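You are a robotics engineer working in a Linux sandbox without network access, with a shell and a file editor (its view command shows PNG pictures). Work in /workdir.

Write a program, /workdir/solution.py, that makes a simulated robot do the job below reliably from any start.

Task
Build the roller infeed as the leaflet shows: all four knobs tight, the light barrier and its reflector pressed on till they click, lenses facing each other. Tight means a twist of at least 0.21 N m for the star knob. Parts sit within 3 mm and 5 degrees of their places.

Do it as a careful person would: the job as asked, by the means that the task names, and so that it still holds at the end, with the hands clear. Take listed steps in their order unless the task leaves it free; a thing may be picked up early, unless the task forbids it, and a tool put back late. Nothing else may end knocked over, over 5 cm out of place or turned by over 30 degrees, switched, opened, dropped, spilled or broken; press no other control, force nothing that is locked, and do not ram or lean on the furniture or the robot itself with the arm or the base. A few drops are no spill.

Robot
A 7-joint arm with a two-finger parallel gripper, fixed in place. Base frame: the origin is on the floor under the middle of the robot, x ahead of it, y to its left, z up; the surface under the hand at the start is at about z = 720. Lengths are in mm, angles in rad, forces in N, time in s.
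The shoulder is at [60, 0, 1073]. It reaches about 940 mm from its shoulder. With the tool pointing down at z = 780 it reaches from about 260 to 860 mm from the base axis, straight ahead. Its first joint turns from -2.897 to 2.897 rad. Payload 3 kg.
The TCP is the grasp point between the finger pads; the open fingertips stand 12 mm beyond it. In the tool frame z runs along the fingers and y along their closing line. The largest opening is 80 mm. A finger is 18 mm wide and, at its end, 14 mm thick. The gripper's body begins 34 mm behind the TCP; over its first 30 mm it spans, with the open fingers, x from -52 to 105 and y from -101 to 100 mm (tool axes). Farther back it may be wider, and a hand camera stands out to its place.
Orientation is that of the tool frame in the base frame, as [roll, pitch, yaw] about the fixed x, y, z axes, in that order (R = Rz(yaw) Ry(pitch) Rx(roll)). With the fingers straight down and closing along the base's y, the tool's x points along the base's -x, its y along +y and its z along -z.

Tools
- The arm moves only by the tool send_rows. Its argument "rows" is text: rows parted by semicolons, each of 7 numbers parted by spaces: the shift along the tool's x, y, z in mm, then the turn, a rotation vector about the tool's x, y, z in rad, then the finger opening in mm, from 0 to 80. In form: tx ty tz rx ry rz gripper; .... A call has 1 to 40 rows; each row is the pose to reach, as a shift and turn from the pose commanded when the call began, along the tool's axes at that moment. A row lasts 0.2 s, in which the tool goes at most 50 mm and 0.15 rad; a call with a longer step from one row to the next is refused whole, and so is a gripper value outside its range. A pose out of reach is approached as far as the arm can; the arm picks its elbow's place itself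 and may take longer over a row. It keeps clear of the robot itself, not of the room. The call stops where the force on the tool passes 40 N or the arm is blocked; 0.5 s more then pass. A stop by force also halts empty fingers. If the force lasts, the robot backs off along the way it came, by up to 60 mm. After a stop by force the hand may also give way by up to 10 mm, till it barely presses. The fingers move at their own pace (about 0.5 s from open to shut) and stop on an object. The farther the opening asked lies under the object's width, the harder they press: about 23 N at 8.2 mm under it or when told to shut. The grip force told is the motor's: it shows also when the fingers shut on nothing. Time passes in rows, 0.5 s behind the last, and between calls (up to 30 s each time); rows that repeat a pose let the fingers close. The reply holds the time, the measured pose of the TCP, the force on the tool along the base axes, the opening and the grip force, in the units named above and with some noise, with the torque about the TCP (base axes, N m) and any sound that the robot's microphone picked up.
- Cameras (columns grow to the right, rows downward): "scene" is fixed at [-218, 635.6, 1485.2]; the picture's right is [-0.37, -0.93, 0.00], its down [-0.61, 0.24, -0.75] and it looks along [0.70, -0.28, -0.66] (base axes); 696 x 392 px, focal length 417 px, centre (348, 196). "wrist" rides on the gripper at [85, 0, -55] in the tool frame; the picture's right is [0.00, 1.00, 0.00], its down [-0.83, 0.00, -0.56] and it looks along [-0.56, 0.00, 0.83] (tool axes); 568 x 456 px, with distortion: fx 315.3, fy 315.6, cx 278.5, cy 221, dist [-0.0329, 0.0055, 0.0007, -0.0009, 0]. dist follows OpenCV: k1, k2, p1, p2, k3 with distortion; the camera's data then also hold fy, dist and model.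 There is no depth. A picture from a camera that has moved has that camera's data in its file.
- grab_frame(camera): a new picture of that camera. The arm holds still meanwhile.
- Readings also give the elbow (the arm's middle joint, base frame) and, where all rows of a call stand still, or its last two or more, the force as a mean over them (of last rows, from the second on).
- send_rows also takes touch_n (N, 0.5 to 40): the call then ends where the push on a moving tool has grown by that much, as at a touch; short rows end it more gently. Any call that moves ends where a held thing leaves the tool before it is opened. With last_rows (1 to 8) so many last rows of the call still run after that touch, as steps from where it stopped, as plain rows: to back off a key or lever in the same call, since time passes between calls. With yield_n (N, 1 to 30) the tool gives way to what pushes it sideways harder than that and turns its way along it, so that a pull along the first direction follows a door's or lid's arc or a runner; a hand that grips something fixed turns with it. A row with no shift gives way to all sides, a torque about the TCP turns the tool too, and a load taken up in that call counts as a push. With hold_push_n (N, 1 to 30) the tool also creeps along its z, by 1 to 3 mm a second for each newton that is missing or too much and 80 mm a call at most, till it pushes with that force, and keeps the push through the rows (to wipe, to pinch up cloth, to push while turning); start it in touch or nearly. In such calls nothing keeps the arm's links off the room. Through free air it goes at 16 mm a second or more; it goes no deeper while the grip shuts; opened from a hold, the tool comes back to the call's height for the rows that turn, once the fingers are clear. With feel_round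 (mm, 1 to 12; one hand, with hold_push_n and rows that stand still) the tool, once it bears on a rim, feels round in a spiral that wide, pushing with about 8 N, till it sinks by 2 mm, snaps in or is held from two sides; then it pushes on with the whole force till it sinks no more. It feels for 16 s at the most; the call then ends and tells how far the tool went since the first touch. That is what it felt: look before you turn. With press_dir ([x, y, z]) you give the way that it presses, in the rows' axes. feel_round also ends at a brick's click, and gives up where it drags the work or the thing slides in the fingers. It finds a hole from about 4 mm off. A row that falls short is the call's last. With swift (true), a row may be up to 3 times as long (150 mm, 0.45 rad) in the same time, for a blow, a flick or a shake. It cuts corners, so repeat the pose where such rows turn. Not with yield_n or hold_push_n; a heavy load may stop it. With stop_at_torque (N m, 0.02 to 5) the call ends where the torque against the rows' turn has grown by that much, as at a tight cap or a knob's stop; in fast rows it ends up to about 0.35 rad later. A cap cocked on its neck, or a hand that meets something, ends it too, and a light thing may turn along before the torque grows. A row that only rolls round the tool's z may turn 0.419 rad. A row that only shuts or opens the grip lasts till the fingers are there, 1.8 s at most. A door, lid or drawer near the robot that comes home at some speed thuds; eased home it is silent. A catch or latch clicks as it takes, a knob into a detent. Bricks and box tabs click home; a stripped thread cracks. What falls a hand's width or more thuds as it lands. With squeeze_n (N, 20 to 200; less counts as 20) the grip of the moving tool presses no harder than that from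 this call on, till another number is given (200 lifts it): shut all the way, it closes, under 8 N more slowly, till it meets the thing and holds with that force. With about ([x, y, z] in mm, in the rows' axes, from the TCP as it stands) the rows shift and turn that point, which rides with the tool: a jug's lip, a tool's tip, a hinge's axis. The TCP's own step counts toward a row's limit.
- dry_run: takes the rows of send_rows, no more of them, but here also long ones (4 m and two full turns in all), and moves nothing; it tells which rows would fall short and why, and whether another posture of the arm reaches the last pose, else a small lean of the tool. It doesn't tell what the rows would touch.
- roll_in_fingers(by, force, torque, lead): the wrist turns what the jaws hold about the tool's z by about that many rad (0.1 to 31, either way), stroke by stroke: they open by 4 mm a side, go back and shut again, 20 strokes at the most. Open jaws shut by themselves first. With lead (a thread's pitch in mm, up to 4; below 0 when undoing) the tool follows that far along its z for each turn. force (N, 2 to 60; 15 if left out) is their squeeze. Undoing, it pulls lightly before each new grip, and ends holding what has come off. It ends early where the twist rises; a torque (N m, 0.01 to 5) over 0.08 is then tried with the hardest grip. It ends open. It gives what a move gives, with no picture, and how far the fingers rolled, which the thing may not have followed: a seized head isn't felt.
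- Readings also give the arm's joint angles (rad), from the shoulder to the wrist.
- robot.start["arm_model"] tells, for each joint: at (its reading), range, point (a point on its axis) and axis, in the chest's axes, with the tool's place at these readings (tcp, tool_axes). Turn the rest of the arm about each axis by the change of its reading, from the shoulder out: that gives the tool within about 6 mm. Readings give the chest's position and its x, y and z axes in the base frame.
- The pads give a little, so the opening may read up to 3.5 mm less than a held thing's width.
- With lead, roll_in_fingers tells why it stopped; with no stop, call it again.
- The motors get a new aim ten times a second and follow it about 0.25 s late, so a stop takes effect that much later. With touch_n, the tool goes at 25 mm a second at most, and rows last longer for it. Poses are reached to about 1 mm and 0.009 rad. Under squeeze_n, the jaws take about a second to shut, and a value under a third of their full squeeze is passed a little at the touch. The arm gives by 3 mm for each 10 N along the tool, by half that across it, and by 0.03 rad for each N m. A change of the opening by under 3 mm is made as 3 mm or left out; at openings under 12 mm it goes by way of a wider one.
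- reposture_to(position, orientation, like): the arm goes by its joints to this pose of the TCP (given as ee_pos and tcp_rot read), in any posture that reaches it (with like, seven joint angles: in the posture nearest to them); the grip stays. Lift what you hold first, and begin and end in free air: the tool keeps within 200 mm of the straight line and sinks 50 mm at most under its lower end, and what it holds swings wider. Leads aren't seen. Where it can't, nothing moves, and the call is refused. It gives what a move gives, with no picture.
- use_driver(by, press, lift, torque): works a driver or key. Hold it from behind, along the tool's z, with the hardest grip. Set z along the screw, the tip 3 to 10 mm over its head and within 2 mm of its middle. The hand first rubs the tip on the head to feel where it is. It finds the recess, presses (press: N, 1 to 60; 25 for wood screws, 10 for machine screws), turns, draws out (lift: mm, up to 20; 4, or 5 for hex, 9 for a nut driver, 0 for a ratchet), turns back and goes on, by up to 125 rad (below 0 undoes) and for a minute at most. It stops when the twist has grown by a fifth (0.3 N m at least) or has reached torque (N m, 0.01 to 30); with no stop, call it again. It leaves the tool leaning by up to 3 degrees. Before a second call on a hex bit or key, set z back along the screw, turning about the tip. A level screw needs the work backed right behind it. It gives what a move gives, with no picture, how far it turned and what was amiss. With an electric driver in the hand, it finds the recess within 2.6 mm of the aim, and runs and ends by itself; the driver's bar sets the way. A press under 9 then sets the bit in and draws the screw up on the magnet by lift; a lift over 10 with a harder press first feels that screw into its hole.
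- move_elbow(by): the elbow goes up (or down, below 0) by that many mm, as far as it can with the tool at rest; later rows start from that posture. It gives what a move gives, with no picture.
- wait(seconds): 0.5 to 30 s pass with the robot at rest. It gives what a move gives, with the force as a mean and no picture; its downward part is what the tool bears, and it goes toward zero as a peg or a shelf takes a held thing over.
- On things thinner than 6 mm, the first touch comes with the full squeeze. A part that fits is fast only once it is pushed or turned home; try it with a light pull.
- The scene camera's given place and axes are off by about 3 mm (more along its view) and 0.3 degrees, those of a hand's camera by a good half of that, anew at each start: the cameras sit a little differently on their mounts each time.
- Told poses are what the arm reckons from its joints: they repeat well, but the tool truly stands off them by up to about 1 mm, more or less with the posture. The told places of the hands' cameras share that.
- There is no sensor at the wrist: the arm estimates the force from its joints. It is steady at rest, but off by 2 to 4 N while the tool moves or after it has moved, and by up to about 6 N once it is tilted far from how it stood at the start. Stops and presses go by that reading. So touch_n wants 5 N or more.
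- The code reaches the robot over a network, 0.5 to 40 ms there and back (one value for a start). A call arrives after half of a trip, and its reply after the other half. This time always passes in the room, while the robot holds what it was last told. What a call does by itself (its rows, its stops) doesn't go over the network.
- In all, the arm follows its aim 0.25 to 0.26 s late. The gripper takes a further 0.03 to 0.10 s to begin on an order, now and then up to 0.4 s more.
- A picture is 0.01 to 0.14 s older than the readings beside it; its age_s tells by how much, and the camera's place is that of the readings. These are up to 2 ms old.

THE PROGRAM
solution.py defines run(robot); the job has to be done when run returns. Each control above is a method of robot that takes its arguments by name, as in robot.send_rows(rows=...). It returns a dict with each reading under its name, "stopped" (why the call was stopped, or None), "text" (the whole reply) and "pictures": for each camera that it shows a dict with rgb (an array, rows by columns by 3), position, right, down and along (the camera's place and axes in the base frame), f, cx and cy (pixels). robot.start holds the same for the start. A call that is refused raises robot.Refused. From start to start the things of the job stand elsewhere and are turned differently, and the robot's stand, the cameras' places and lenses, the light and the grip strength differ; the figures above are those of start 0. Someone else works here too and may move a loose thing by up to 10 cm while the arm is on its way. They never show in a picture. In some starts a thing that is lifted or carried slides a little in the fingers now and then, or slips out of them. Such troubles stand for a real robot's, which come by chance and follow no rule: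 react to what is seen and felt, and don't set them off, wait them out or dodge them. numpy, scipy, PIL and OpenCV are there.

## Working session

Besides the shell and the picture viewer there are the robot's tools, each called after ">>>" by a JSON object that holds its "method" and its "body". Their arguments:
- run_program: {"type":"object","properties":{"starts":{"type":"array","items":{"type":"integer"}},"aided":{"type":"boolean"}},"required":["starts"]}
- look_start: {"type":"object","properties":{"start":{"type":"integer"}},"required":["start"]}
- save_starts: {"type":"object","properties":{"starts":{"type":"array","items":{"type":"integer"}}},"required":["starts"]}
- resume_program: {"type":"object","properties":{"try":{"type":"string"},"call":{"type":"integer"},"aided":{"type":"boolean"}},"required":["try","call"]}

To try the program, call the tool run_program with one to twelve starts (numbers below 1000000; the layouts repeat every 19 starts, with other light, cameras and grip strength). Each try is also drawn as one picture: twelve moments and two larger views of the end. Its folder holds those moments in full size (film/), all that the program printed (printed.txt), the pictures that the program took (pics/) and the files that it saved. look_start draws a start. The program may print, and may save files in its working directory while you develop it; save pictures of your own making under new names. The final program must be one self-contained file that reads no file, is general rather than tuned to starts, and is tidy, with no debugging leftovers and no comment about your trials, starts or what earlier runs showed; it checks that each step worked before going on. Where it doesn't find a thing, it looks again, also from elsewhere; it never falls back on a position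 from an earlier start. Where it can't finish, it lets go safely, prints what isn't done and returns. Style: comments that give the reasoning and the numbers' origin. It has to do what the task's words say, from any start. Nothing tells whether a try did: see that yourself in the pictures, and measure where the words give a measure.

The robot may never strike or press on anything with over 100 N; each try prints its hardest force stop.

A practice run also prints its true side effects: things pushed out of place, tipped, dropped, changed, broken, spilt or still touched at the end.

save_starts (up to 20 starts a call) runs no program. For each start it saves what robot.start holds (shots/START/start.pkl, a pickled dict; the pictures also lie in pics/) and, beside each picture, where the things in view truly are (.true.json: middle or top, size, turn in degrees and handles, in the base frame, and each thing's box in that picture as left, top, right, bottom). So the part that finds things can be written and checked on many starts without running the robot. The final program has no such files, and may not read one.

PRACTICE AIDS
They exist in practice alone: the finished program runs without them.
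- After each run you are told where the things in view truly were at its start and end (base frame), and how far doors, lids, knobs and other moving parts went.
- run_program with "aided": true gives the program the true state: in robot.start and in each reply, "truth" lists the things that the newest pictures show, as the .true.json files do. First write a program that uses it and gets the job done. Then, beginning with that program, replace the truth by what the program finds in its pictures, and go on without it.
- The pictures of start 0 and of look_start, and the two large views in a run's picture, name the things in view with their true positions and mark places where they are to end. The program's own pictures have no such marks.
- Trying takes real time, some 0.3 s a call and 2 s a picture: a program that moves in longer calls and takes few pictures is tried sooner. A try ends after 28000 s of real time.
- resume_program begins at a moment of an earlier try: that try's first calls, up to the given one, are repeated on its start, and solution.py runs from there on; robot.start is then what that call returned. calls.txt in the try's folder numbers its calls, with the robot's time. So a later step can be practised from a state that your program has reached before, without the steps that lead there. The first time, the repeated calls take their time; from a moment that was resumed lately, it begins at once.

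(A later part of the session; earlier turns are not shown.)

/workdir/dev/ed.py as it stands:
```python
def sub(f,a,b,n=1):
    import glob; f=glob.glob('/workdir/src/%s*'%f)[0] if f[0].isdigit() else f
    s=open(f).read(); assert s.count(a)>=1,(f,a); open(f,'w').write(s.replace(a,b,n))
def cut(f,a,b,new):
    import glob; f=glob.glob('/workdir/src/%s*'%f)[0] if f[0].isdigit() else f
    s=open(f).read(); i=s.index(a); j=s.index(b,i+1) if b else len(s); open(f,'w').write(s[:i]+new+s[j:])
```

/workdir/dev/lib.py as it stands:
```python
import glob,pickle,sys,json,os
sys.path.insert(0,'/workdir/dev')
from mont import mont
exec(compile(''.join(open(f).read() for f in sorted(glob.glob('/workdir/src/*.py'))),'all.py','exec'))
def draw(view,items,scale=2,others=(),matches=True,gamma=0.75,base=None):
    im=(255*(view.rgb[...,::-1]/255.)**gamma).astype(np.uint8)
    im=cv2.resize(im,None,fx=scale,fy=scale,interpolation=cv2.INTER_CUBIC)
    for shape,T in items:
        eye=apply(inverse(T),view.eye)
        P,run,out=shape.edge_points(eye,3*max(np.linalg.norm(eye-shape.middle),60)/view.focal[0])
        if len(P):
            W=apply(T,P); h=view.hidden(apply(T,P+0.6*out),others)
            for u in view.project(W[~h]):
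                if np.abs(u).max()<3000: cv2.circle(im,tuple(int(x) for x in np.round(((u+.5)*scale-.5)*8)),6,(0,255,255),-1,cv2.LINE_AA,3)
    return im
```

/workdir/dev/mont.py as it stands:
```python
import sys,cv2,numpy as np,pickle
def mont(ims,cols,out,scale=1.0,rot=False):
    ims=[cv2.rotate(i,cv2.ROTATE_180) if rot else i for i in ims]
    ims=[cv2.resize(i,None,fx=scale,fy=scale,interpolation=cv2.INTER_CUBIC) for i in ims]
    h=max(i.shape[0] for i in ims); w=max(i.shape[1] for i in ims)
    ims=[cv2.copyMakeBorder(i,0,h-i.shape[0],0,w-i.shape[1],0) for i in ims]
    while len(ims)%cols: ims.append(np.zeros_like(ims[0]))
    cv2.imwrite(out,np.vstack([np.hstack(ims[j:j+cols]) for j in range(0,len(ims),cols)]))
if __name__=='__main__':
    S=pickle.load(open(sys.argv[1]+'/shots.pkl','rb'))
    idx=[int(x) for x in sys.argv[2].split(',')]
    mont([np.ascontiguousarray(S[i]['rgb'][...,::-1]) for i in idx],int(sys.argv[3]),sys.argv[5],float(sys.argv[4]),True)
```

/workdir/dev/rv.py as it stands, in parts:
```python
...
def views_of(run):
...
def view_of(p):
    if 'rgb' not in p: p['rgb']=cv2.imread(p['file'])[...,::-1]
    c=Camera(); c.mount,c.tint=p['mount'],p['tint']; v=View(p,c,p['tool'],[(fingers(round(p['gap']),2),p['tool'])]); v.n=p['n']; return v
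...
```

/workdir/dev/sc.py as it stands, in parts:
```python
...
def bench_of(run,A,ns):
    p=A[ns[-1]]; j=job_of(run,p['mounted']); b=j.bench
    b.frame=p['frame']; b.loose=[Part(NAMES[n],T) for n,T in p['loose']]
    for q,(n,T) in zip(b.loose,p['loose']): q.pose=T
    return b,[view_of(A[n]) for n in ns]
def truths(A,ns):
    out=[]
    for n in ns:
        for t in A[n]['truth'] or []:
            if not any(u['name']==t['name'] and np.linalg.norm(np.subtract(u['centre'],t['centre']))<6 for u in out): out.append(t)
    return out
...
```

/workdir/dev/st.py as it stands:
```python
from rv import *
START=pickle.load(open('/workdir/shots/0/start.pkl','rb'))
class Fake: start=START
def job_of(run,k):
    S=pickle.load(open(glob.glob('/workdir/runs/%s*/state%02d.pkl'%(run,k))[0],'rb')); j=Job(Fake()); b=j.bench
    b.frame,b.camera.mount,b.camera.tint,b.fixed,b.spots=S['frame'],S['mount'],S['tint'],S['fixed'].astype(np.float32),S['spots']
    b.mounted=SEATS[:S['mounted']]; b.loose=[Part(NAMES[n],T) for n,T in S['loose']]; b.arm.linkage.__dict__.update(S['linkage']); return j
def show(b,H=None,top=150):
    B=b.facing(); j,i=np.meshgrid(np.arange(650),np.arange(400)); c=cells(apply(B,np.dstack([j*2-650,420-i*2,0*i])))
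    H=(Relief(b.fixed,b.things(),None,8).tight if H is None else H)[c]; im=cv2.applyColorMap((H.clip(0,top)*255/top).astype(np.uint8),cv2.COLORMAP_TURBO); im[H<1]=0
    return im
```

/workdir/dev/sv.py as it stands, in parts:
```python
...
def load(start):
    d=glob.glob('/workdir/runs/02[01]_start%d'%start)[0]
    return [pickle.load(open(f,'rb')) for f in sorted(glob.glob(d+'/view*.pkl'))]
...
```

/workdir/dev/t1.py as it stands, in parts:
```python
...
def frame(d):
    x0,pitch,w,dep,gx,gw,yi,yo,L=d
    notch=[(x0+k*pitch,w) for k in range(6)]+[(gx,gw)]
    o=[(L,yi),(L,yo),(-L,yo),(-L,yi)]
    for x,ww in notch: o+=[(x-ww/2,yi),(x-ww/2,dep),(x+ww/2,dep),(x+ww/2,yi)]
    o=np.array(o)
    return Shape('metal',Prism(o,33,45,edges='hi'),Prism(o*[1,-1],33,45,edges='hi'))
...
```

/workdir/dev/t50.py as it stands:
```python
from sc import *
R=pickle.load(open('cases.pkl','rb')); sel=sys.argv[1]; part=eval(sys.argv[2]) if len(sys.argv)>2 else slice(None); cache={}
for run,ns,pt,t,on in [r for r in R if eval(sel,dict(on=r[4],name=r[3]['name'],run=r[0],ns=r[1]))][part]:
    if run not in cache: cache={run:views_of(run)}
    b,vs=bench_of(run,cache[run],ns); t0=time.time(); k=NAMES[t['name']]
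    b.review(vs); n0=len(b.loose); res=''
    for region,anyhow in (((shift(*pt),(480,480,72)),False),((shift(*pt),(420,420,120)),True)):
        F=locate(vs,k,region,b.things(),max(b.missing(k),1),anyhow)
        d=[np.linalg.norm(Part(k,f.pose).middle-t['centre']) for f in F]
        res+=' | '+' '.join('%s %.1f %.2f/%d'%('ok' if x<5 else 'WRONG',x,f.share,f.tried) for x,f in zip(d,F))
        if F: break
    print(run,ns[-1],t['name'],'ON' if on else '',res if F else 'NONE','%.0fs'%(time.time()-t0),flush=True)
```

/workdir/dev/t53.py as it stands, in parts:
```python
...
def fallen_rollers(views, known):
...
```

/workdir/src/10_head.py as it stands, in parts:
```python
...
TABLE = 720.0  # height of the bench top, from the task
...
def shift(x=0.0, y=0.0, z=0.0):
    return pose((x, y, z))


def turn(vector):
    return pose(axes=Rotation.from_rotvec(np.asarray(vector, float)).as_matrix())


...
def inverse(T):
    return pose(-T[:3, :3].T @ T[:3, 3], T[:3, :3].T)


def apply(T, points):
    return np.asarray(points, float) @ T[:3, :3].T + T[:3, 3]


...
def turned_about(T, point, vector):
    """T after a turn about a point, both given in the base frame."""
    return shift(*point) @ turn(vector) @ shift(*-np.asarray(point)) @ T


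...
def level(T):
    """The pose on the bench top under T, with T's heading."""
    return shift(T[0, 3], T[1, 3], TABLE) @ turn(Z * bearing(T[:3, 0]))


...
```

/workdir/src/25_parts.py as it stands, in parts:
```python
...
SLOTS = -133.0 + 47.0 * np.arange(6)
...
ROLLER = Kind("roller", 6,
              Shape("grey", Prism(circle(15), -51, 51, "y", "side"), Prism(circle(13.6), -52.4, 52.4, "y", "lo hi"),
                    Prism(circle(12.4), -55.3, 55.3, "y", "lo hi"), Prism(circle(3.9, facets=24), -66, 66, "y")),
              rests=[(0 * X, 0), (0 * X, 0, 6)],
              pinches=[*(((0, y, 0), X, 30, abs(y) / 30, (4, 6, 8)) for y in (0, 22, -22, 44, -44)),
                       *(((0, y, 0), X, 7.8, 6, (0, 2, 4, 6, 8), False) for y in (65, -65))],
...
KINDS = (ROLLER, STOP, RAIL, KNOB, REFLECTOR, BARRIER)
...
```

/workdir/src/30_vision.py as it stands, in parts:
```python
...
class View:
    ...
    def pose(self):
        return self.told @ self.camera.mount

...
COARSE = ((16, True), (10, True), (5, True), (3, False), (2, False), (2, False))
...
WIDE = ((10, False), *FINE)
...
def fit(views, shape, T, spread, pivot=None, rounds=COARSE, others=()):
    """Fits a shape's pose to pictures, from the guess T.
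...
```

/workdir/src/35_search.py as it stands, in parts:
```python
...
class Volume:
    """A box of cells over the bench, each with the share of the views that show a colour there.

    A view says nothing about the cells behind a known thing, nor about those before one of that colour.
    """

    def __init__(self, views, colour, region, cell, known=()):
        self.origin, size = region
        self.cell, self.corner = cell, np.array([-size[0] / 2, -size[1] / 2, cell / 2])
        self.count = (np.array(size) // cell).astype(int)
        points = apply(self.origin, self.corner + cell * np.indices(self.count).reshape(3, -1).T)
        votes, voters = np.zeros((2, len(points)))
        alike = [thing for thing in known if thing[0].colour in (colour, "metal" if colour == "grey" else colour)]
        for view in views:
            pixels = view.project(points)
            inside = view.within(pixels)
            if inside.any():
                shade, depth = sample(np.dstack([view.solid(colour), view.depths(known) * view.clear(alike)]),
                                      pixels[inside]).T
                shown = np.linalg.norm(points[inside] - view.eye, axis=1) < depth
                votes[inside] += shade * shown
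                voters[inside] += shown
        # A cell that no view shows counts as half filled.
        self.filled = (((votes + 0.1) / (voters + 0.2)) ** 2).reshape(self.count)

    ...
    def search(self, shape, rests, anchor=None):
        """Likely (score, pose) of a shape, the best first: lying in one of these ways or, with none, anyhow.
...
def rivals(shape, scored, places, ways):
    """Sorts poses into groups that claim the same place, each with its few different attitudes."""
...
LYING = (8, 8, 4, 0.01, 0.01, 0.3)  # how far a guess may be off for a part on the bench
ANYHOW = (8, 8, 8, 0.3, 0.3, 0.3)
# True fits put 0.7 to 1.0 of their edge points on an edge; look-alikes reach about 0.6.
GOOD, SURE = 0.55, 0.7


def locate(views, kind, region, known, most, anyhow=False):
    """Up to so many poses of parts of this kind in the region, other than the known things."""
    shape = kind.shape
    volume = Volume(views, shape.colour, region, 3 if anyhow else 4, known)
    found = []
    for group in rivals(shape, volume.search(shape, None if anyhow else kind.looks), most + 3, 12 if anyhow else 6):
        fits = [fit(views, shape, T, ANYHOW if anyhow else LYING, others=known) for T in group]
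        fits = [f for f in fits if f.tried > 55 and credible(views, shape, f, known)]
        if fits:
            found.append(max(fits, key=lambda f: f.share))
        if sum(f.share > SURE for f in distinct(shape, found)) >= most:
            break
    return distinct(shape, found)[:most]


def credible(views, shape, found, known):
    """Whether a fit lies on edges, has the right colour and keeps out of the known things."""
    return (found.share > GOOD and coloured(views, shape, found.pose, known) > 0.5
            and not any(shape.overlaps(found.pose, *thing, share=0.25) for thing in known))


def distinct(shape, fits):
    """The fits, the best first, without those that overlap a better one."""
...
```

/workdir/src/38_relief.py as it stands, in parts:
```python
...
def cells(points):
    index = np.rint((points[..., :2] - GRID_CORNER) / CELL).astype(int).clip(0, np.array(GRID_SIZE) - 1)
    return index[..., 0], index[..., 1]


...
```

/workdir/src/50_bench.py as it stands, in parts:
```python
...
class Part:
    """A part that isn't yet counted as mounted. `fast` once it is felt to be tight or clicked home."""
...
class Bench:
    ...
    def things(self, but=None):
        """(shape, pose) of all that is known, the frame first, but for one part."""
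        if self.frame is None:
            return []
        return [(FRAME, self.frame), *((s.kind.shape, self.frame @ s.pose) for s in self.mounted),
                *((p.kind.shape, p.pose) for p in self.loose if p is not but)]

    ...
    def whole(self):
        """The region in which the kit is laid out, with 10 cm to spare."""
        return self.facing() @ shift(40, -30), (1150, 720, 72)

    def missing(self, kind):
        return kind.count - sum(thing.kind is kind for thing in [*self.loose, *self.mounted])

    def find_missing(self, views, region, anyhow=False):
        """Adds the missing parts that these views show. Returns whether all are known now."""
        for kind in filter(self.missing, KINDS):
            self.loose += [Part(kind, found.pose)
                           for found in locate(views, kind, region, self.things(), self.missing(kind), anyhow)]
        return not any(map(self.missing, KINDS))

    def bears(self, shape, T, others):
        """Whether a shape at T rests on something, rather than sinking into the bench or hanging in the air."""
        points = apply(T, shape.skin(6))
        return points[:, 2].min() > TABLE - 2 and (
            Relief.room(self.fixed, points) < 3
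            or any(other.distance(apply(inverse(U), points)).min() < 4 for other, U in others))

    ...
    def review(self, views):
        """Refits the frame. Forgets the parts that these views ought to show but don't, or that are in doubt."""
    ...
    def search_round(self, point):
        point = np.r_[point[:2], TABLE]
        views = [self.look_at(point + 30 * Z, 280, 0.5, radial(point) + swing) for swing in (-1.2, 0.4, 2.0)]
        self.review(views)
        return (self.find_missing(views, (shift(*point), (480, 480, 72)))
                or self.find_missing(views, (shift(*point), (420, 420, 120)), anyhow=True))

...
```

```bash
cd /workdir/dev && python - <<'EOF'
s=open('t53.py').read()
s=s[:s.index("CAP,RAD")]+'''
CAP,RAD,FILL,NS=0.04,2,0.3,6
R=pickle.load(open('cases.pkl','rb')); ims=[]
for run,ns,pt,t,on in [r for r in R if r[1][-1] in (266,210) and '102' in r[0]]:
    b,vs=bench_of(run,views_of(run),ns); k=ROLLER; b.review(vs); known=b.things(); c=np.array(t['centre'],float)
    f=max((fit(vs,k.shape,pose(c,(b.frame@turn(X*a)@turn(Z*w))[:3,:3]),ANYHOW,rounds=WIDE,others=known) for a in (-0.05,0,0.05) for w in (-.1,0,.1)),key=lambda f:f.share)
    L=inverse(b.frame)@f.pose; print(f.share,L[:3,3],L[:3,1])
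    S=fallen_rollers(vs,known)
    for s,T in S[:6]: L=inverse(b.frame)@T; print('  ',round(s,4),L[:3,3],L[:3,1])
    for v in vs:
        im=draw(v,[(k.shape,S[0][1])],1.1); ims.append(im)
mont(ims,3,'/workdir/v/a.png')
'''
open('t54.py','w').write(s)
EOF
python t54.py
```

```text
0.8314606741573034 [-61.76 -17.49  58.47] [-0.01  1.   -0.07]
   0.0299 [-34.23 -11.86  66.43] [ 0.04  1.   -0.  ]
   0.0295 [-34.46  -4.46  66.75] [ 0.03  1.   -0.  ]
   0.0294 [-56.84 -16.28  66.74] [-0.98 -0.22  0.  ]
   0.0292 [-34.53  -1.87  66.75] [ 0.03  1.   -0.  ]
   0.029 [-36.04 -23.47  66.88] [ 0.04  1.   -0.  ]
   0.0289 [-49.2  -20.08  66.96] [-0.93  0.36  0.  ]
0.8009049773755657 [-61.34 -17.61  58.58] [-0.01  1.   -0.08]
   0.0332 [-29.15   0.4   65.52] [ 0.06  1.   -0.  ]
   0.0323 [-30.83  -6.31  65.56] [-0.01  1.   -0.  ]
   0.0321 [-30.59   0.76  66.07] [ 0.06  1.   -0.  ]
   0.0317 [-28.8   -0.52  65.62] [ 0.12  0.99 -0.05]
   0.0315 [-30.9   -0.26  65.96] [ 0.16  0.99 -0.05]
   0.0312 [-26.91 -11.5   64.95] [-0.03  1.   -0.  ]
```

View /workdir/v/a.png

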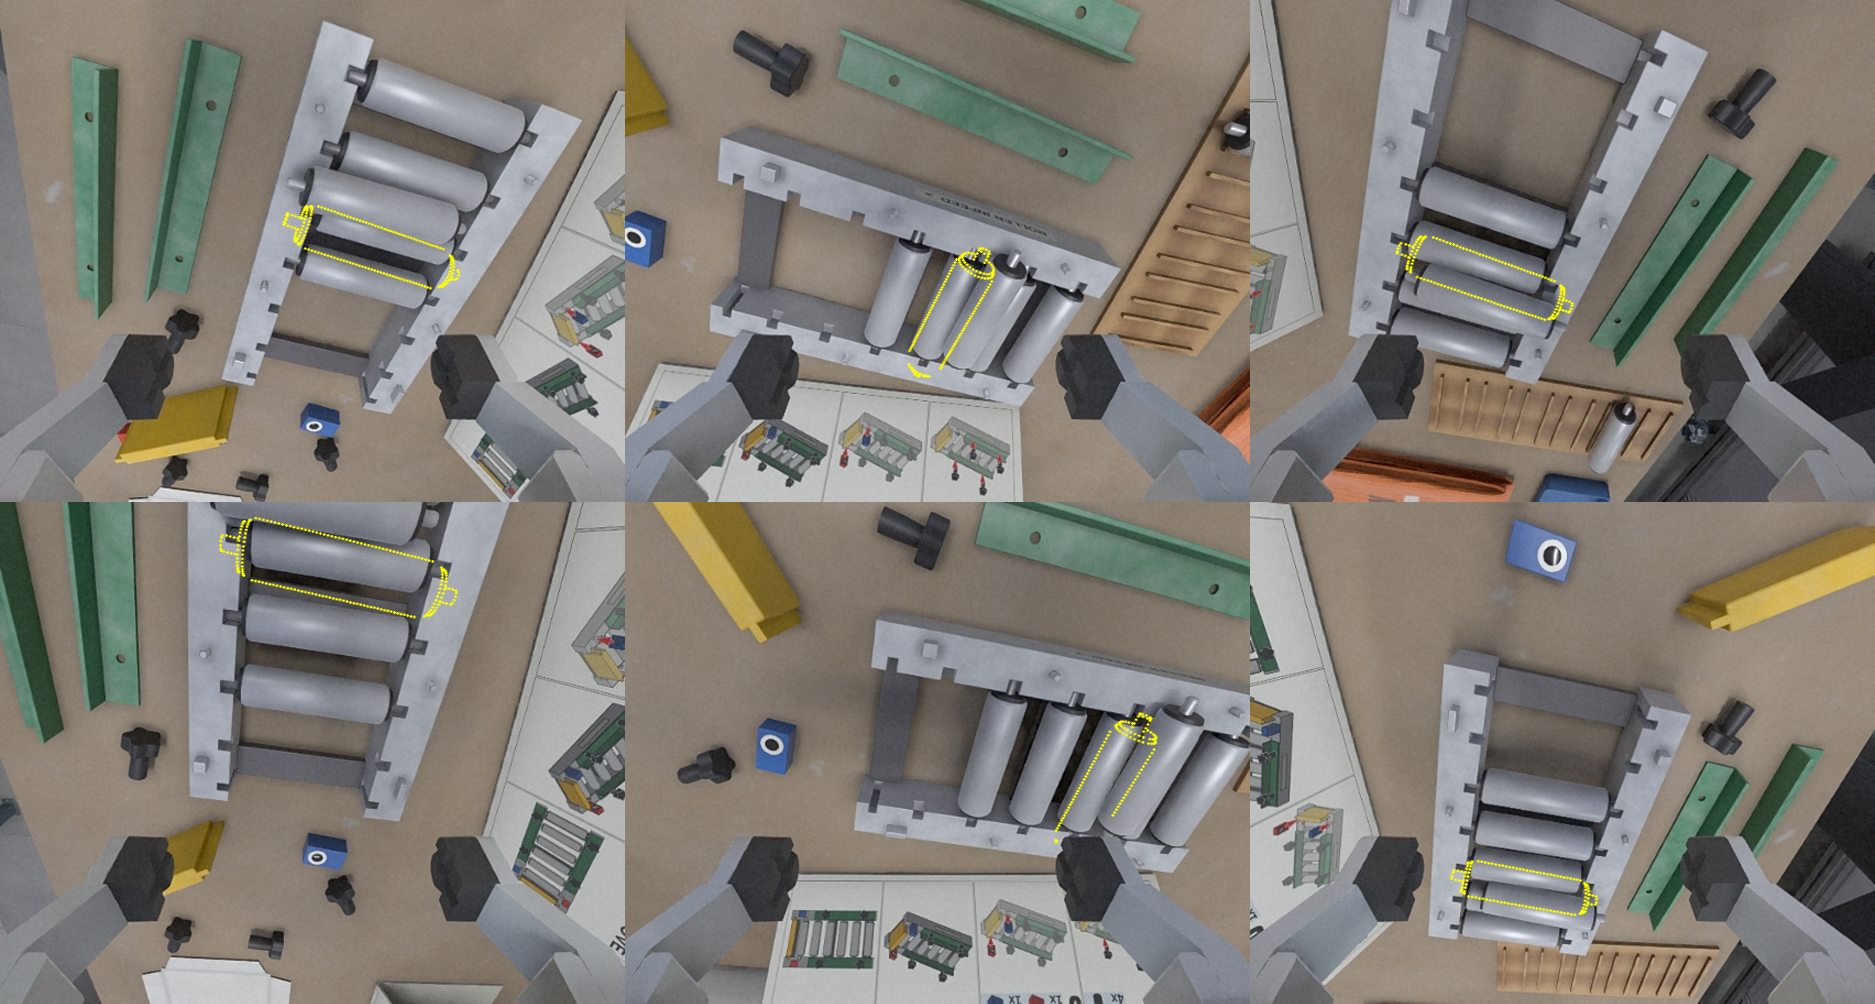

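```bash
cd /workdir/dev && cat > /tmp/e.py <<'EOF'
from ed import *
sub('35','''    A view says nothing about the cells behind a known thing, nor about those before one of that colour.
    """

    def __init__(self, views, colour, region, cell, known=()):''','''    A view says nothing about the cells behind a known thing, nor about those before one of that colour.
    No part can be within the `fixed` heights, where the leaflets show all the parts' colours.
    """

    def __init__(self, views, colour, region, cell, known=(), fixed=None):''')
sub('35','''        # A cell that no view shows counts as half filled.
''','''        if fixed is not None:
            votes *= points[:, 2] - TABLE > fixed[cells(points)] - 20
        # A cell that no view shows counts as half filled.
''')
cut('35','def locate(views','def credible','''def locate(views, shape, guesses, spread, known, most):
    """Up to so many fits of the shape, other than the known things. Each group of guesses gives one at most."""
    found = []
    for group in guesses:
        fits = [fit(views, shape, T, spread, rounds=rounds, others=known) for T, rounds in group]
        best = max(fits, key=lambda f: f.share)
        for six in np.random.default_rng(0).normal(0, np.array(spread) * 0.7, (12, 6)) if NEAR < best.share < SURE else ():
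            T = turned_about(best.pose, apply(best.pose, shape.middle), six[3:])
            fits.append(fit(views, shape, T, spread, others=known))
            best = max(best, fits[-1], key=lambda f: f.share)
        fits = [f for f in fits if f.tried > 55 and credible(views, shape, f, known)]
        if fits:
            found.append(max(fits, key=lambda f: f.share))
        if sum(f.share > SURE for f in distinct(shape, found)) >= most:
            break
    return distinct(shape, found)[:most]


''')
sub('35','GOOD, SURE = 0.55, 0.7','NEAR, GOOD, SURE = 0.4, 0.55, 0.7')
cut('50','    def find_missing(self','    def bears','''    def guesses(self, kind, views, region, anyhow):
        """Groups of poses at which a missing part may be, each with the rounds to fit it."""
        if anyhow and kind is ROLLER:
            # Colour doesn't tell a roller from those that it lies on. It ends in a dip between two, 20 mm higher.
            for x in SLOTS[:len(self.mounted)][:-1] + (SLOTS[1] - SLOTS[0]) / 2:
                yield [(self.frame @ shift(x, y, 57.5), WIDE) for y in range(-30, 31, 10)]
        volume = Volume(views, kind.shape.colour, region, 3 if anyhow else 4, self.things(), self.fixed)
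        scored = volume.search(kind.shape, None if anyhow else kind.looks)
        for group in rivals(kind.shape, scored, self.missing(kind) + 3, 12 if anyhow else 6):
            yield [(T, COARSE) for T in group]

    def find_missing(self, views, region, anyhow=False):
        """Adds the missing parts that these views show. Returns whether all are known now."""
        for kind in filter(self.missing, KINDS):
            fits = locate(views, kind.shape, self.guesses(kind, views, region, anyhow), ANYHOW if anyhow else LYING,
                          self.things(), self.missing(kind))
            self.loose += [Part(kind, found.pose) for found in fits]
        return not any(map(self.missing, KINDS))

''')
EOF
PYTHONPATH=. python /tmp/e.py; python - <<'EOF'
s=open('/workdir/dev/t50.py').read()
s=s.replace("F=locate(vs,k,region,b.things(),max(b.missing(k),1),anyhow)","F=locate(vs,k.shape,b.guesses(k,vs,region,anyhow),ANYHOW if anyhow else LYING,b.things(),max(b.missing(k),1))")
open('/workdir/dev/t50.py','w').write(s)
EOF
(python t50.py "on" "slice(0,None,2)" > /tmp/a.txt &  python t50.py "on" "slice(1,None,2)" > /tmp/b.txt; wait); sort /tmp/a.txt /tmp/b.txt
```

```text
036_start100 88 roller ON  |  | ok 0.6 0.92/382 15s
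036_start101 191 guide rail ON  | ok 0.6 0.92/958 5s
036_start102 210 roller ON  |  | ok 0.6 0.84/356 14s
036_start102 240 roller ON  |  | ok 0.8 0.88/360 13s
036_start102 266 roller ON  |  | ok 0.3 0.79/217 13s
036_start103 88 roller ON  | WRONG 242.9 0.62/76 8s
036_start104 438 star knob ON  |  | ok 1.3 0.76/156 13s
036_start104 726 star knob ON  |  | ok 1.6 0.82/164 11s
036_start105 157 roller ON  |  | WRONG 262.8 0.63/99 21s
036_start105 192 roller ON NONE 19s
036_start105 220 roller ON NONE 20s
036_start105 244 roller ON NONE 22s
036_start105 395 roller ON NONE 19s
036_start105 423 roller ON  |  | ok 0.7 0.88/329 23s
036_start105 430 roller ON  |  | WRONG 242.9 0.63/123 24s
036_start105 637 guide rail ON  |  | ok 0.5 0.83/944 11s
036_start105 667 guide rail ON  |  | ok 0.5 0.85/815 9s
036_start105 674 guide rail ON  |  | ok 0.7 0.87/929 10s
036_start105 70 roller ON  | ok 0.6 0.90/319 6s
036_start106 427 star knob ON  |  | ok 2.0 0.83/183 11s
036_start106 457 star knob ON  |  | ok 2.5 0.79/177 9s
036_start106 662 star knob ON  |  | ok 2.4 0.80/122 8s
036_start107 401 star knob ON  |  | ok 2.2 0.75/209 15s
036_start107 431 star knob ON  |  | ok 2.1 0.73/201 10s
036_start107 599 star knob ON  |  | ok 2.2 0.70/200 9s
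```

```bash
cd /workdir/dev && cat > t55.py <<'EOF'
from sc import *
R=pickle.load(open('cases.pkl','rb')); ims=[]
for run,ns,pt,t,on in [r for r in R if (r[0][-3:],r[1][-1]) in eval(sys.argv[1])]:
    b,vs=bench_of(run,views_of(run),ns); k=NAMES[t['name']]; b.review(vs); known=b.things(); c=np.array(t['centre'],float)
    V=Volume(vs,k.shape.colour,(shift(*pt),(420,420,120)),3,known,b.fixed); S=V.search(k.shape,None); G=rivals(k.shape,S,4,12)
    print(b.missing(k),[apply(inverse(b.frame),apply(g[0],k.shape.middle)).round() for g in G])
    F=locate(vs,k.shape,b.guesses(k,vs,(shift(*pt),(420,420,120)),True),ANYHOW,known,1)
    for v in vs: ims.append(draw(v,[(k.shape,g[0]) for g in G]+[(k.shape,f.pose) for f in F],1.1))
mont(ims,3,'/workdir/v/a.png')
EOF
python t55.py "[('105',192),('105',157),('105',395)]"
```

```text
1 [array([ 155., -142.,   27.]), array([  33., -169.,   21.]), array([ 144., -198.,  144.]), array([262., -96.,  48.])]
1 [array([ 261., -152.,   16.]), array([ 163., -138.,   23.]), array([  46., -167.,   24.]), array([  99., -199.,  103.])]
1 [array([ 161., -140.,   22.]), array([ 310., -137.,   18.]), array([ 143., -194.,  134.]), array([  30., -170.,   19.])]
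```

View /workdir/v/a.png

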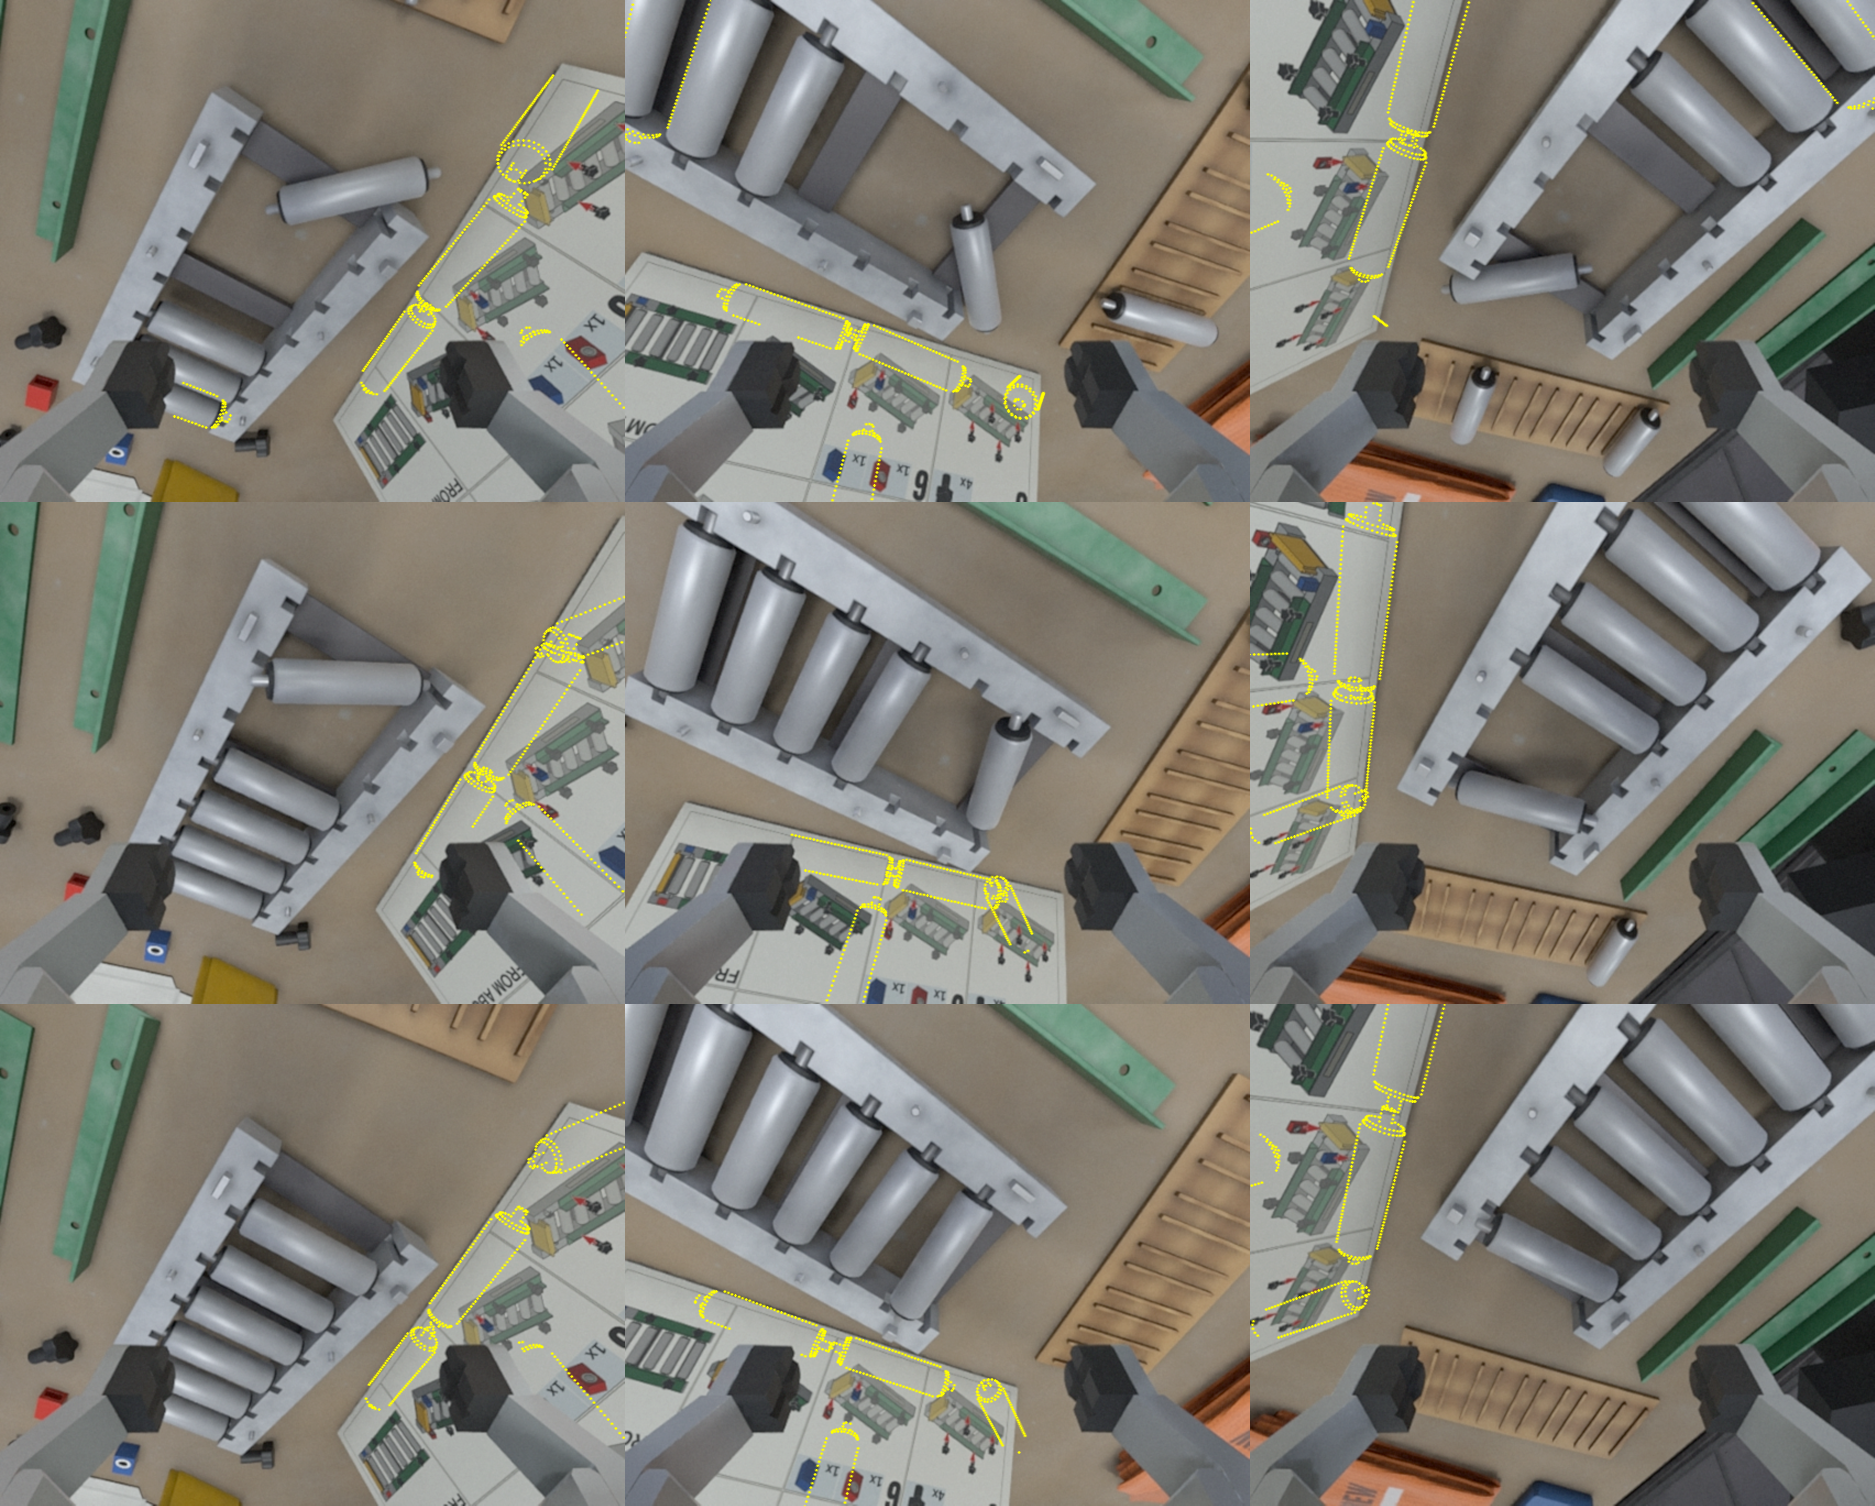

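```bash
cd /workdir/dev && cat > /tmp/e.py <<'EOF'
from ed import *
sub('35','''    No part can be within the `fixed` heights, where the leaflets show all the parts' colours.
''','')
sub('35',', known=(), fixed=None):',', known=()):')
sub('35','''        if fixed is not None:
            votes *= points[:, 2] - TABLE > fixed[cells(points)] - 20
''','')
cut('35','def locate(views','def credible','''def locate(views, kind, region, known, most, anyhow=False, hunches=()):
    """Up to so many fits of parts of this kind in the region, other than the known things.

    `hunches` are more groups of poses to try, for parts that their colour doesn't give away.
    """
    shape, spread, found = kind.shape, ANYHOW if anyhow else LYING, []
    scored = Volume(views, shape.colour, region, 3 if anyhow else 4, known).search(shape, None if anyhow else kind.looks)
    for group, rounds in [*((group, COARSE) for group in rivals(shape, scored, most + 3, 12 if anyhow else 6)),
                          *((group, WIDE) for group in hunches)]:
        fits = [fit(views, shape, T, spread, rounds=rounds, others=known) for T in group]
        for vector in np.random.default_rng(0).normal(0, 0.2, (12 * anyhow, 3)):  # a near miss may be turned wrong
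            best = max(fits, key=lambda f: f.share)
            if 0.4 < best.share < SURE:
                T = turned_about(best.pose, apply(best.pose, shape.middle), vector)
                fits.append(fit(views, shape, T, spread, others=known))
        # The fewer the points, the more of them may agree by chance.
        fits = [f for f in fits if f.tried > 55 and f.share > GOOD + f.tried ** -0.5 and credible(views, shape, f, known)]
        if fits:
            found.append(max(fits, key=lambda f: f.share))
        if sum(f.share > SURE for f in distinct(shape, found)) >= most:
            break
    return distinct(shape, found)[:most]


''')
sub('35','NEAR, GOOD, SURE = 0.4, 0.55, 0.7','GOOD, SURE = 0.55, 0.7')
cut('50','    def guesses(self','    def bears','''    def find_missing(self, views, region, anyhow=False):
        """Adds the missing parts that these views show. Returns whether all are known now."""
        # A roller that falls on its like ends in the dip between two of them, 20 mm higher.
        dips = [[self.frame @ shift((a + b) / 2, y, 57.5) for y in range(-30, 31, 10)]
                for a, b in itertools.pairwise(SLOTS[:len(self.mounted)])]
        for kind in filter(self.missing, KINDS):
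            fits = locate(views, kind, region, self.things(), self.missing(kind), anyhow,
                          dips if anyhow and kind is ROLLER else ())
            self.loose += [Part(kind, found.pose) for found in fits]
        return not any(map(self.missing, KINDS))

''')
sub('50','''                or self.find_missing(views, (shift(*point), (420, 420, 120)), anyhow=True))''','''                or self.find_missing(views, (level(self.frame), (390, 220, 120)), anyhow=True)
                or self.find_missing(views, (shift(*point), (420, 420, 120)), anyhow=True))''')
EOF
PYTHONPATH=. python /tmp/e.py; python --version; cat > t50.py <<'EOF'
from sc import *
R=pickle.load(open('cases.pkl','rb')); sel=sys.argv[1]; part=eval(sys.argv[2]) if len(sys.argv)>2 else slice(None); cache={}
plain=locate; F=[]
import lib
def spy(*a,**k):
    r=plain(*a,**k); F.append((a[1].name,r)); return r
lib.locate=spy
for run,ns,pt,t,on in [r for r in R if eval(sel,dict(on=r[4],name=r[3]['name'],run=r[0],ns=r[1]))][part]:
    if run not in cache: cache={run:views_of(run)}
    b,vs=bench_of(run,cache[run],ns); t0=time.time(); k=NAMES[t['name']]; it=iter(vs); del F[:]
    b.look_at=lambda *a:next(it); b.search_round(pt); TR=truths(cache[run],ns)
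    def off(n,f): return min([np.linalg.norm(Part(NAMES[n],f.pose).middle-u['centre']) for u in TR if u['name']==n],default=999)
    res=' | '.join(n[:6]+' '+' '.join('%s %.1f %.2f/%d'%('ok' if off(n,f)<6 else 'WRONG',off(n,f),f.share,f.tried) for f in r) for n,r in F)
    got=any(p.kind is k and np.linalg.norm(p.middle-t['centre'])<6 for p in b.loose)
    print(run,ns[-1],t['name'],'ON' if on else '','got' if got else 'MISSED',res,'%.0fs'%(time.time()-t0),flush=True)
EOF
(python t50.py "True" "slice(0,None,2)" > /tmp/a.txt 2>&1 &  python t50.py "True" "slice(1,None,2)" > /tmp/b.txt 2>&1; wait); sort /tmp/a.txt /tmp/b.txt | grep -E "ON|MISSED|WRONG|rror"
```

```text
Python 3.13.15
030_start14 130 roller  MISSED roller  | roller WRONG 83.9 0.70/57 | roller ok 2.8 0.90/337 27s
030_start14 130 roller  got roller  | roller WRONG 83.9 0.70/57 | roller ok 2.8 0.90/337 26s
031_start0 462 star knob  MISSED star k  | star k  | star k  34s
031_start0 544 star knob  MISSED star k  | star k  | star k  36s
031_start0 670 star knob  MISSED star k  | star k  | star k  28s
036_start100 88 roller ON got roller  | roller ok 0.7 0.92/384 12s
036_start101 191 guide rail ON got guide  ok 0.6 0.92/958 5s
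036_start102 210 roller ON got roller  | roller ok 0.6 0.84/356 23s
036_start102 240 roller ON got roller  | roller ok 0.8 0.88/360 28s
036_start102 266 roller ON got roller  | roller ok 0.3 0.79/217 25s
036_start103 88 roller ON got roller  | roller ok 0.7 0.87/349 13s
036_start104 438 star knob ON got star k  | star k ok 1.5 0.77/148 13s
036_start104 726 star knob ON got star k  | star k ok 0.6 0.76/159 13s
036_start105 157 roller ON got roller  | roller ok 5.1 0.92/336 12s
036_start105 192 roller ON got roller  | roller ok 0.6 0.89/345 13s
036_start105 220 roller ON got roller  | roller ok 0.6 0.87/335 16s
036_start105 244 roller ON got roller  | roller ok 0.6 0.87/360 13s
036_start105 395 roller ON got roller  | roller ok 0.6 0.87/350 11s
036_start105 423 roller ON got roller  | roller ok 0.7 0.89/328 14s
036_start105 430 roller ON got roller  | roller ok 0.6 0.86/348 12s
036_start105 637 guide rail ON got guide   | guide  ok 0.5 0.83/944 11s
036_start105 667 guide rail ON got guide   | guide  ok 0.5 0.85/816 9s
036_start105 674 guide rail ON got guide   | guide  ok 0.7 0.87/929 9s
036_start105 70 roller ON got roller ok 0.6 0.90/319 7s
036_start106 427 star knob ON got star k  | star k ok 2.0 0.81/185 12s
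036_start106 457 star knob ON got star k  | star k ok 2.4 0.80/177 9s
036_start106 662 star knob ON got star k  | star k ok 2.4 0.80/126 9s
036_start106 87 roller  MISSED roller WRONG 6.1 0.93/327 7s
036_start107 401 star knob ON got star k  | star k ok 2.1 0.73/210 13s
036_start107 431 star knob ON got star k  | star k ok 2.1 0.70/202 9s
036_start107 599 star knob ON got star k  | star k ok 2.2 0.70/200 16s
```

```bash
cd /workdir/dev && cat > /tmp/e.py <<'EOF'
from ed import *
sub('35','''        # The fewer the points, the more of them may agree by chance.
        fits = [f for f in fits if f.tried > 55 and f.share > GOOD + f.tried ** -0.5 and credible(views, shape, f, known)]
''','''        # A glimpse of a part isn't enough: the fewer the points, the more of them may agree by chance.
        fits = [f for f in fits if f.tried > 2 * shape.radius and f.share > GOOD + f.tried ** -0.5
                and credible(views, shape, f, known)]
''')
EOF
PYTHONPATH=. python /tmp/e.py; cat > t56.py <<'EOF'
from sc import *
import lib
plain=locate; F=[]
def spy(*a,**k):
    r=plain(*a,**k); F.append((a[1].name,r)); return r
lib.locate=spy
runs=[os.path.basename(d) for d in sorted(glob.glob('/workdir/runs/0*')) if os.path.basename(d)[:3] in ('028','029','030','031','036')]
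for run in runs[eval(sys.argv[1])]:
    A=views_of(run) if run not in('028_start1',) else views_of(run); b=job_of(run,0).bench; n0=len(b.loose); old=b.loose; b.loose=[]
    ns=sorted(A)[:20:2]; vs=[]
    for n in ns: A[n]['mount'],A[n]['tint']=b.camera.mount,b.camera.tint; vs.append(view_of(A[n]))
    del F[:]; t0=time.time(); ok=b.find_missing(vs,b.whole())
    d=max(min(np.linalg.norm(p.middle-q.middle) for q in old if q.kind is p.kind) for p in b.loose)
    print(run,ok,n0,len(b.loose),'%.1f'%d,' '.join('%s %.2f %.1f'%(n[:4],min(f.share-f.tried**-.5 for f in r),min(f.tried/NAMES[n].shape.radius for f in r)) for n,r in F if r),'%.0fs'%(time.time()-t0),flush=True)
EOF
(python t56.py "slice(0,None,2)" > /tmp/a.txt 2>&1 &  python t56.py "slice(1,None,2)" > /tmp/b.txt 2>&1; wait); sort /tmp/a.txt /tmp/b.txt
```

```text
028_start0 True 15 15 0.0 roll 0.76 3.3 end  0.82 6.1 guid 0.78 5.9 star 0.74 4.5 refl 0.83 3.9 ligh 0.79 6.2 37s
028_start1 True 15 15 0.0 roll 0.78 3.7 end  0.80 7.6 guid 0.86 5.2 star 0.76 3.2 refl 0.80 5.3 ligh 0.70 7.3 32s
028_start2 True 15 15 0.0 roll 0.78 3.8 end  0.81 8.9 guid 0.88 5.1 star 0.77 6.1 refl 0.83 5.6 ligh 0.86 6.0 39s
028_start3 True 15 15 0.0 roll 0.78 3.5 end  0.82 8.6 guid 0.94 6.0 star 0.76 3.2 refl 0.86 5.4 ligh 0.73 4.6 38s
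029_start10 True 15 15 0.0 roll 0.82 3.8 end  0.87 6.1 guid 0.91 6.4 star 0.81 5.4 refl 0.73 6.3 ligh 0.86 7.6 29s
029_start11 True 15 15 0.0 roll 0.76 3.7 end  0.87 5.4 guid 0.87 5.6 star 0.71 4.7 refl 0.73 4.4 ligh 0.84 6.5 34s
029_start4 True 15 15 0.0 roll 0.79 4.1 end  0.86 5.0 guid 0.84 5.5 star 0.74 3.3 refl 0.81 5.3 ligh 0.79 4.4 32s
029_start5 True 15 15 0.0 roll 0.75 3.5 end  0.89 6.2 guid 0.93 5.7 star 0.74 3.2 refl 0.87 7.1 ligh 0.86 7.2 35s
029_start6 True 15 15 0.0 roll 0.76 3.8 end  0.86 5.0 guid 0.81 5.8 star 0.79 3.9 refl 0.91 6.1 ligh 0.82 7.5 39s
029_start7 True 15 15 0.0 roll 0.71 3.8 end  0.69 7.9 guid 0.78 5.7 star 0.71 5.4 refl 0.84 4.3 ligh 0.74 6.7 35s
029_start8 True 15 15 0.0 roll 0.78 3.2 end  0.81 7.7 guid 0.83 6.0 star 0.76 4.6 refl 0.84 6.8 ligh 0.82 4.9 35s
029_start9 True 15 15 0.0 roll 0.79 3.7 end  0.78 7.7 guid 0.82 5.2 star 0.73 2.9 refl 0.80 5.5 ligh 0.81 6.1 25s
030_start0 True 15 15 0.0 roll 0.77 3.3 end  0.85 6.5 guid 0.77 6.3 star 0.74 4.2 refl 0.84 3.8 ligh 0.78 6.1 29s
030_start12 True 15 15 0.0 roll 0.76 3.9 end  0.81 7.3 guid 0.85 5.4 star 0.74 4.0 refl 0.84 6.4 ligh 0.81 6.6 35s
030_start13 True 15 15 0.0 roll 0.77 3.7 end  0.82 7.2 guid 0.82 5.4 star 0.78 6.5 refl 0.91 6.9 ligh 0.79 4.4 32s
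030_start14 True 15 15 0.1 roll 0.74 3.7 end  0.79 7.1 guid 0.78 6.2 star 0.66 4.6 refl 0.70 5.2 ligh 0.71 8.4 34s
030_start15 True 15 15 0.0 roll 0.79 3.5 end  0.82 8.7 guid 0.92 6.8 star 0.74 3.6 refl 0.64 4.3 ligh 0.87 6.2 27s
030_start16 True 15 15 0.0 roll 0.77 3.4 end  0.71 9.3 guid 0.79 5.8 star 0.76 4.3 refl 0.82 7.5 ligh 0.79 5.3 28s
030_start17 True 15 15 0.0 roll 0.76 3.8 end  0.88 9.4 guid 0.82 5.4 star 0.76 3.8 refl 0.82 4.2 ligh 0.81 4.5 30s
030_start18 True 15 15 0.0 roll 0.76 3.9 end  0.86 5.8 guid 0.91 5.7 star 0.74 3.7 refl 0.80 4.2 ligh 0.79 7.8 37s
031_start0 True 15 15 0.0 roll 0.76 3.3 end  0.86 6.5 guid 0.79 6.3 star 0.75 4.1 refl 0.84 3.7 ligh 0.81 6.4 35s
031_start12 True 15 15 0.0 roll 0.77 3.9 end  0.84 7.3 guid 0.86 5.4 star 0.75 3.9 refl 0.88 6.3 ligh 0.80 6.7 35s
031_start13 True 15 15 0.1 roll 0.82 3.8 end  0.82 7.3 guid 0.83 5.3 star 0.78 6.5 refl 0.91 6.9 ligh 0.82 4.5 30s
031_start14 True 15 15 0.0 roll 0.79 3.7 end  0.85 7.0 guid 0.86 6.2 star 0.81 4.6 refl 0.81 5.2 ligh 0.82 8.4 28s
031_start96 True 15 15 0.0 roll 0.79 3.8 end  0.82 7.3 guid 0.90 5.1 star 0.80 3.1 refl 0.81 5.2 ligh 0.76 6.8 27s
031_start97 True 15 15 0.0 roll 0.70 3.7 end  0.68 9.0 guid 0.77 5.5 star 0.66 5.9 refl 0.72 5.3 ligh 0.72 5.9 28s
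031_start98 True 15 15 0.0 roll 0.80 3.5 end  0.84 8.3 guid 0.94 6.1 star 0.77 3.4 refl 0.90 5.2 ligh 0.85 4.4 31s
031_start99 True 15 15 0.0 roll 0.78 4.2 end  0.86 5.1 guid 0.83 5.6 star 0.76 3.4 refl 0.82 5.3 ligh 0.83 4.6 28s
036_start100 True 15 15 0.0 roll 0.70 3.6 end  0.88 6.1 guid 0.90 5.3 star 0.73 3.0 refl 0.86 7.2 ligh 0.84 6.5 36s
036_start101 True 15 15 0.0 roll 0.67 3.8 end  0.85 4.8 guid 0.80 5.9 star 0.78 4.0 refl 0.90 6.3 ligh 0.82 6.8 28s
036_start102 True 15 15 0.0 roll 0.76 3.8 end  0.76 7.8 guid 0.67 5.6 star 0.77 5.1 refl 0.88 4.2 ligh 0.81 6.8 28s
036_start103 True 15 15 0.0 roll 0.72 3.2 end  0.80 7.6 guid 0.89 6.0 star 0.75 4.6 refl 0.85 7.3 ligh 0.83 4.9 26s
036_start104 True 15 15 0.0 roll 0.71 3.7 end  0.78 7.7 guid 0.85 5.3 star 0.73 2.8 refl 0.83 5.6 ligh 0.87 5.9 36s
036_start105 True 15 15 0.0 roll 0.76 3.8 end  0.78 6.0 guid 0.88 6.4 star 0.79 5.0 refl 0.71 5.9 ligh 0.88 7.7 25s
036_start106 True 15 15 0.0 roll 0.82 3.8 end  0.82 5.1 guid 0.76 5.5 star 0.76 4.7 refl 0.76 4.3 ligh 0.85 6.8 21s
036_start107 True 15 15 0.0 roll 0.76 3.9 end  0.81 7.5 guid 0.84 5.3 star 0.73 4.0 refl 0.84 6.3 ligh 0.78 6.7 31s
```

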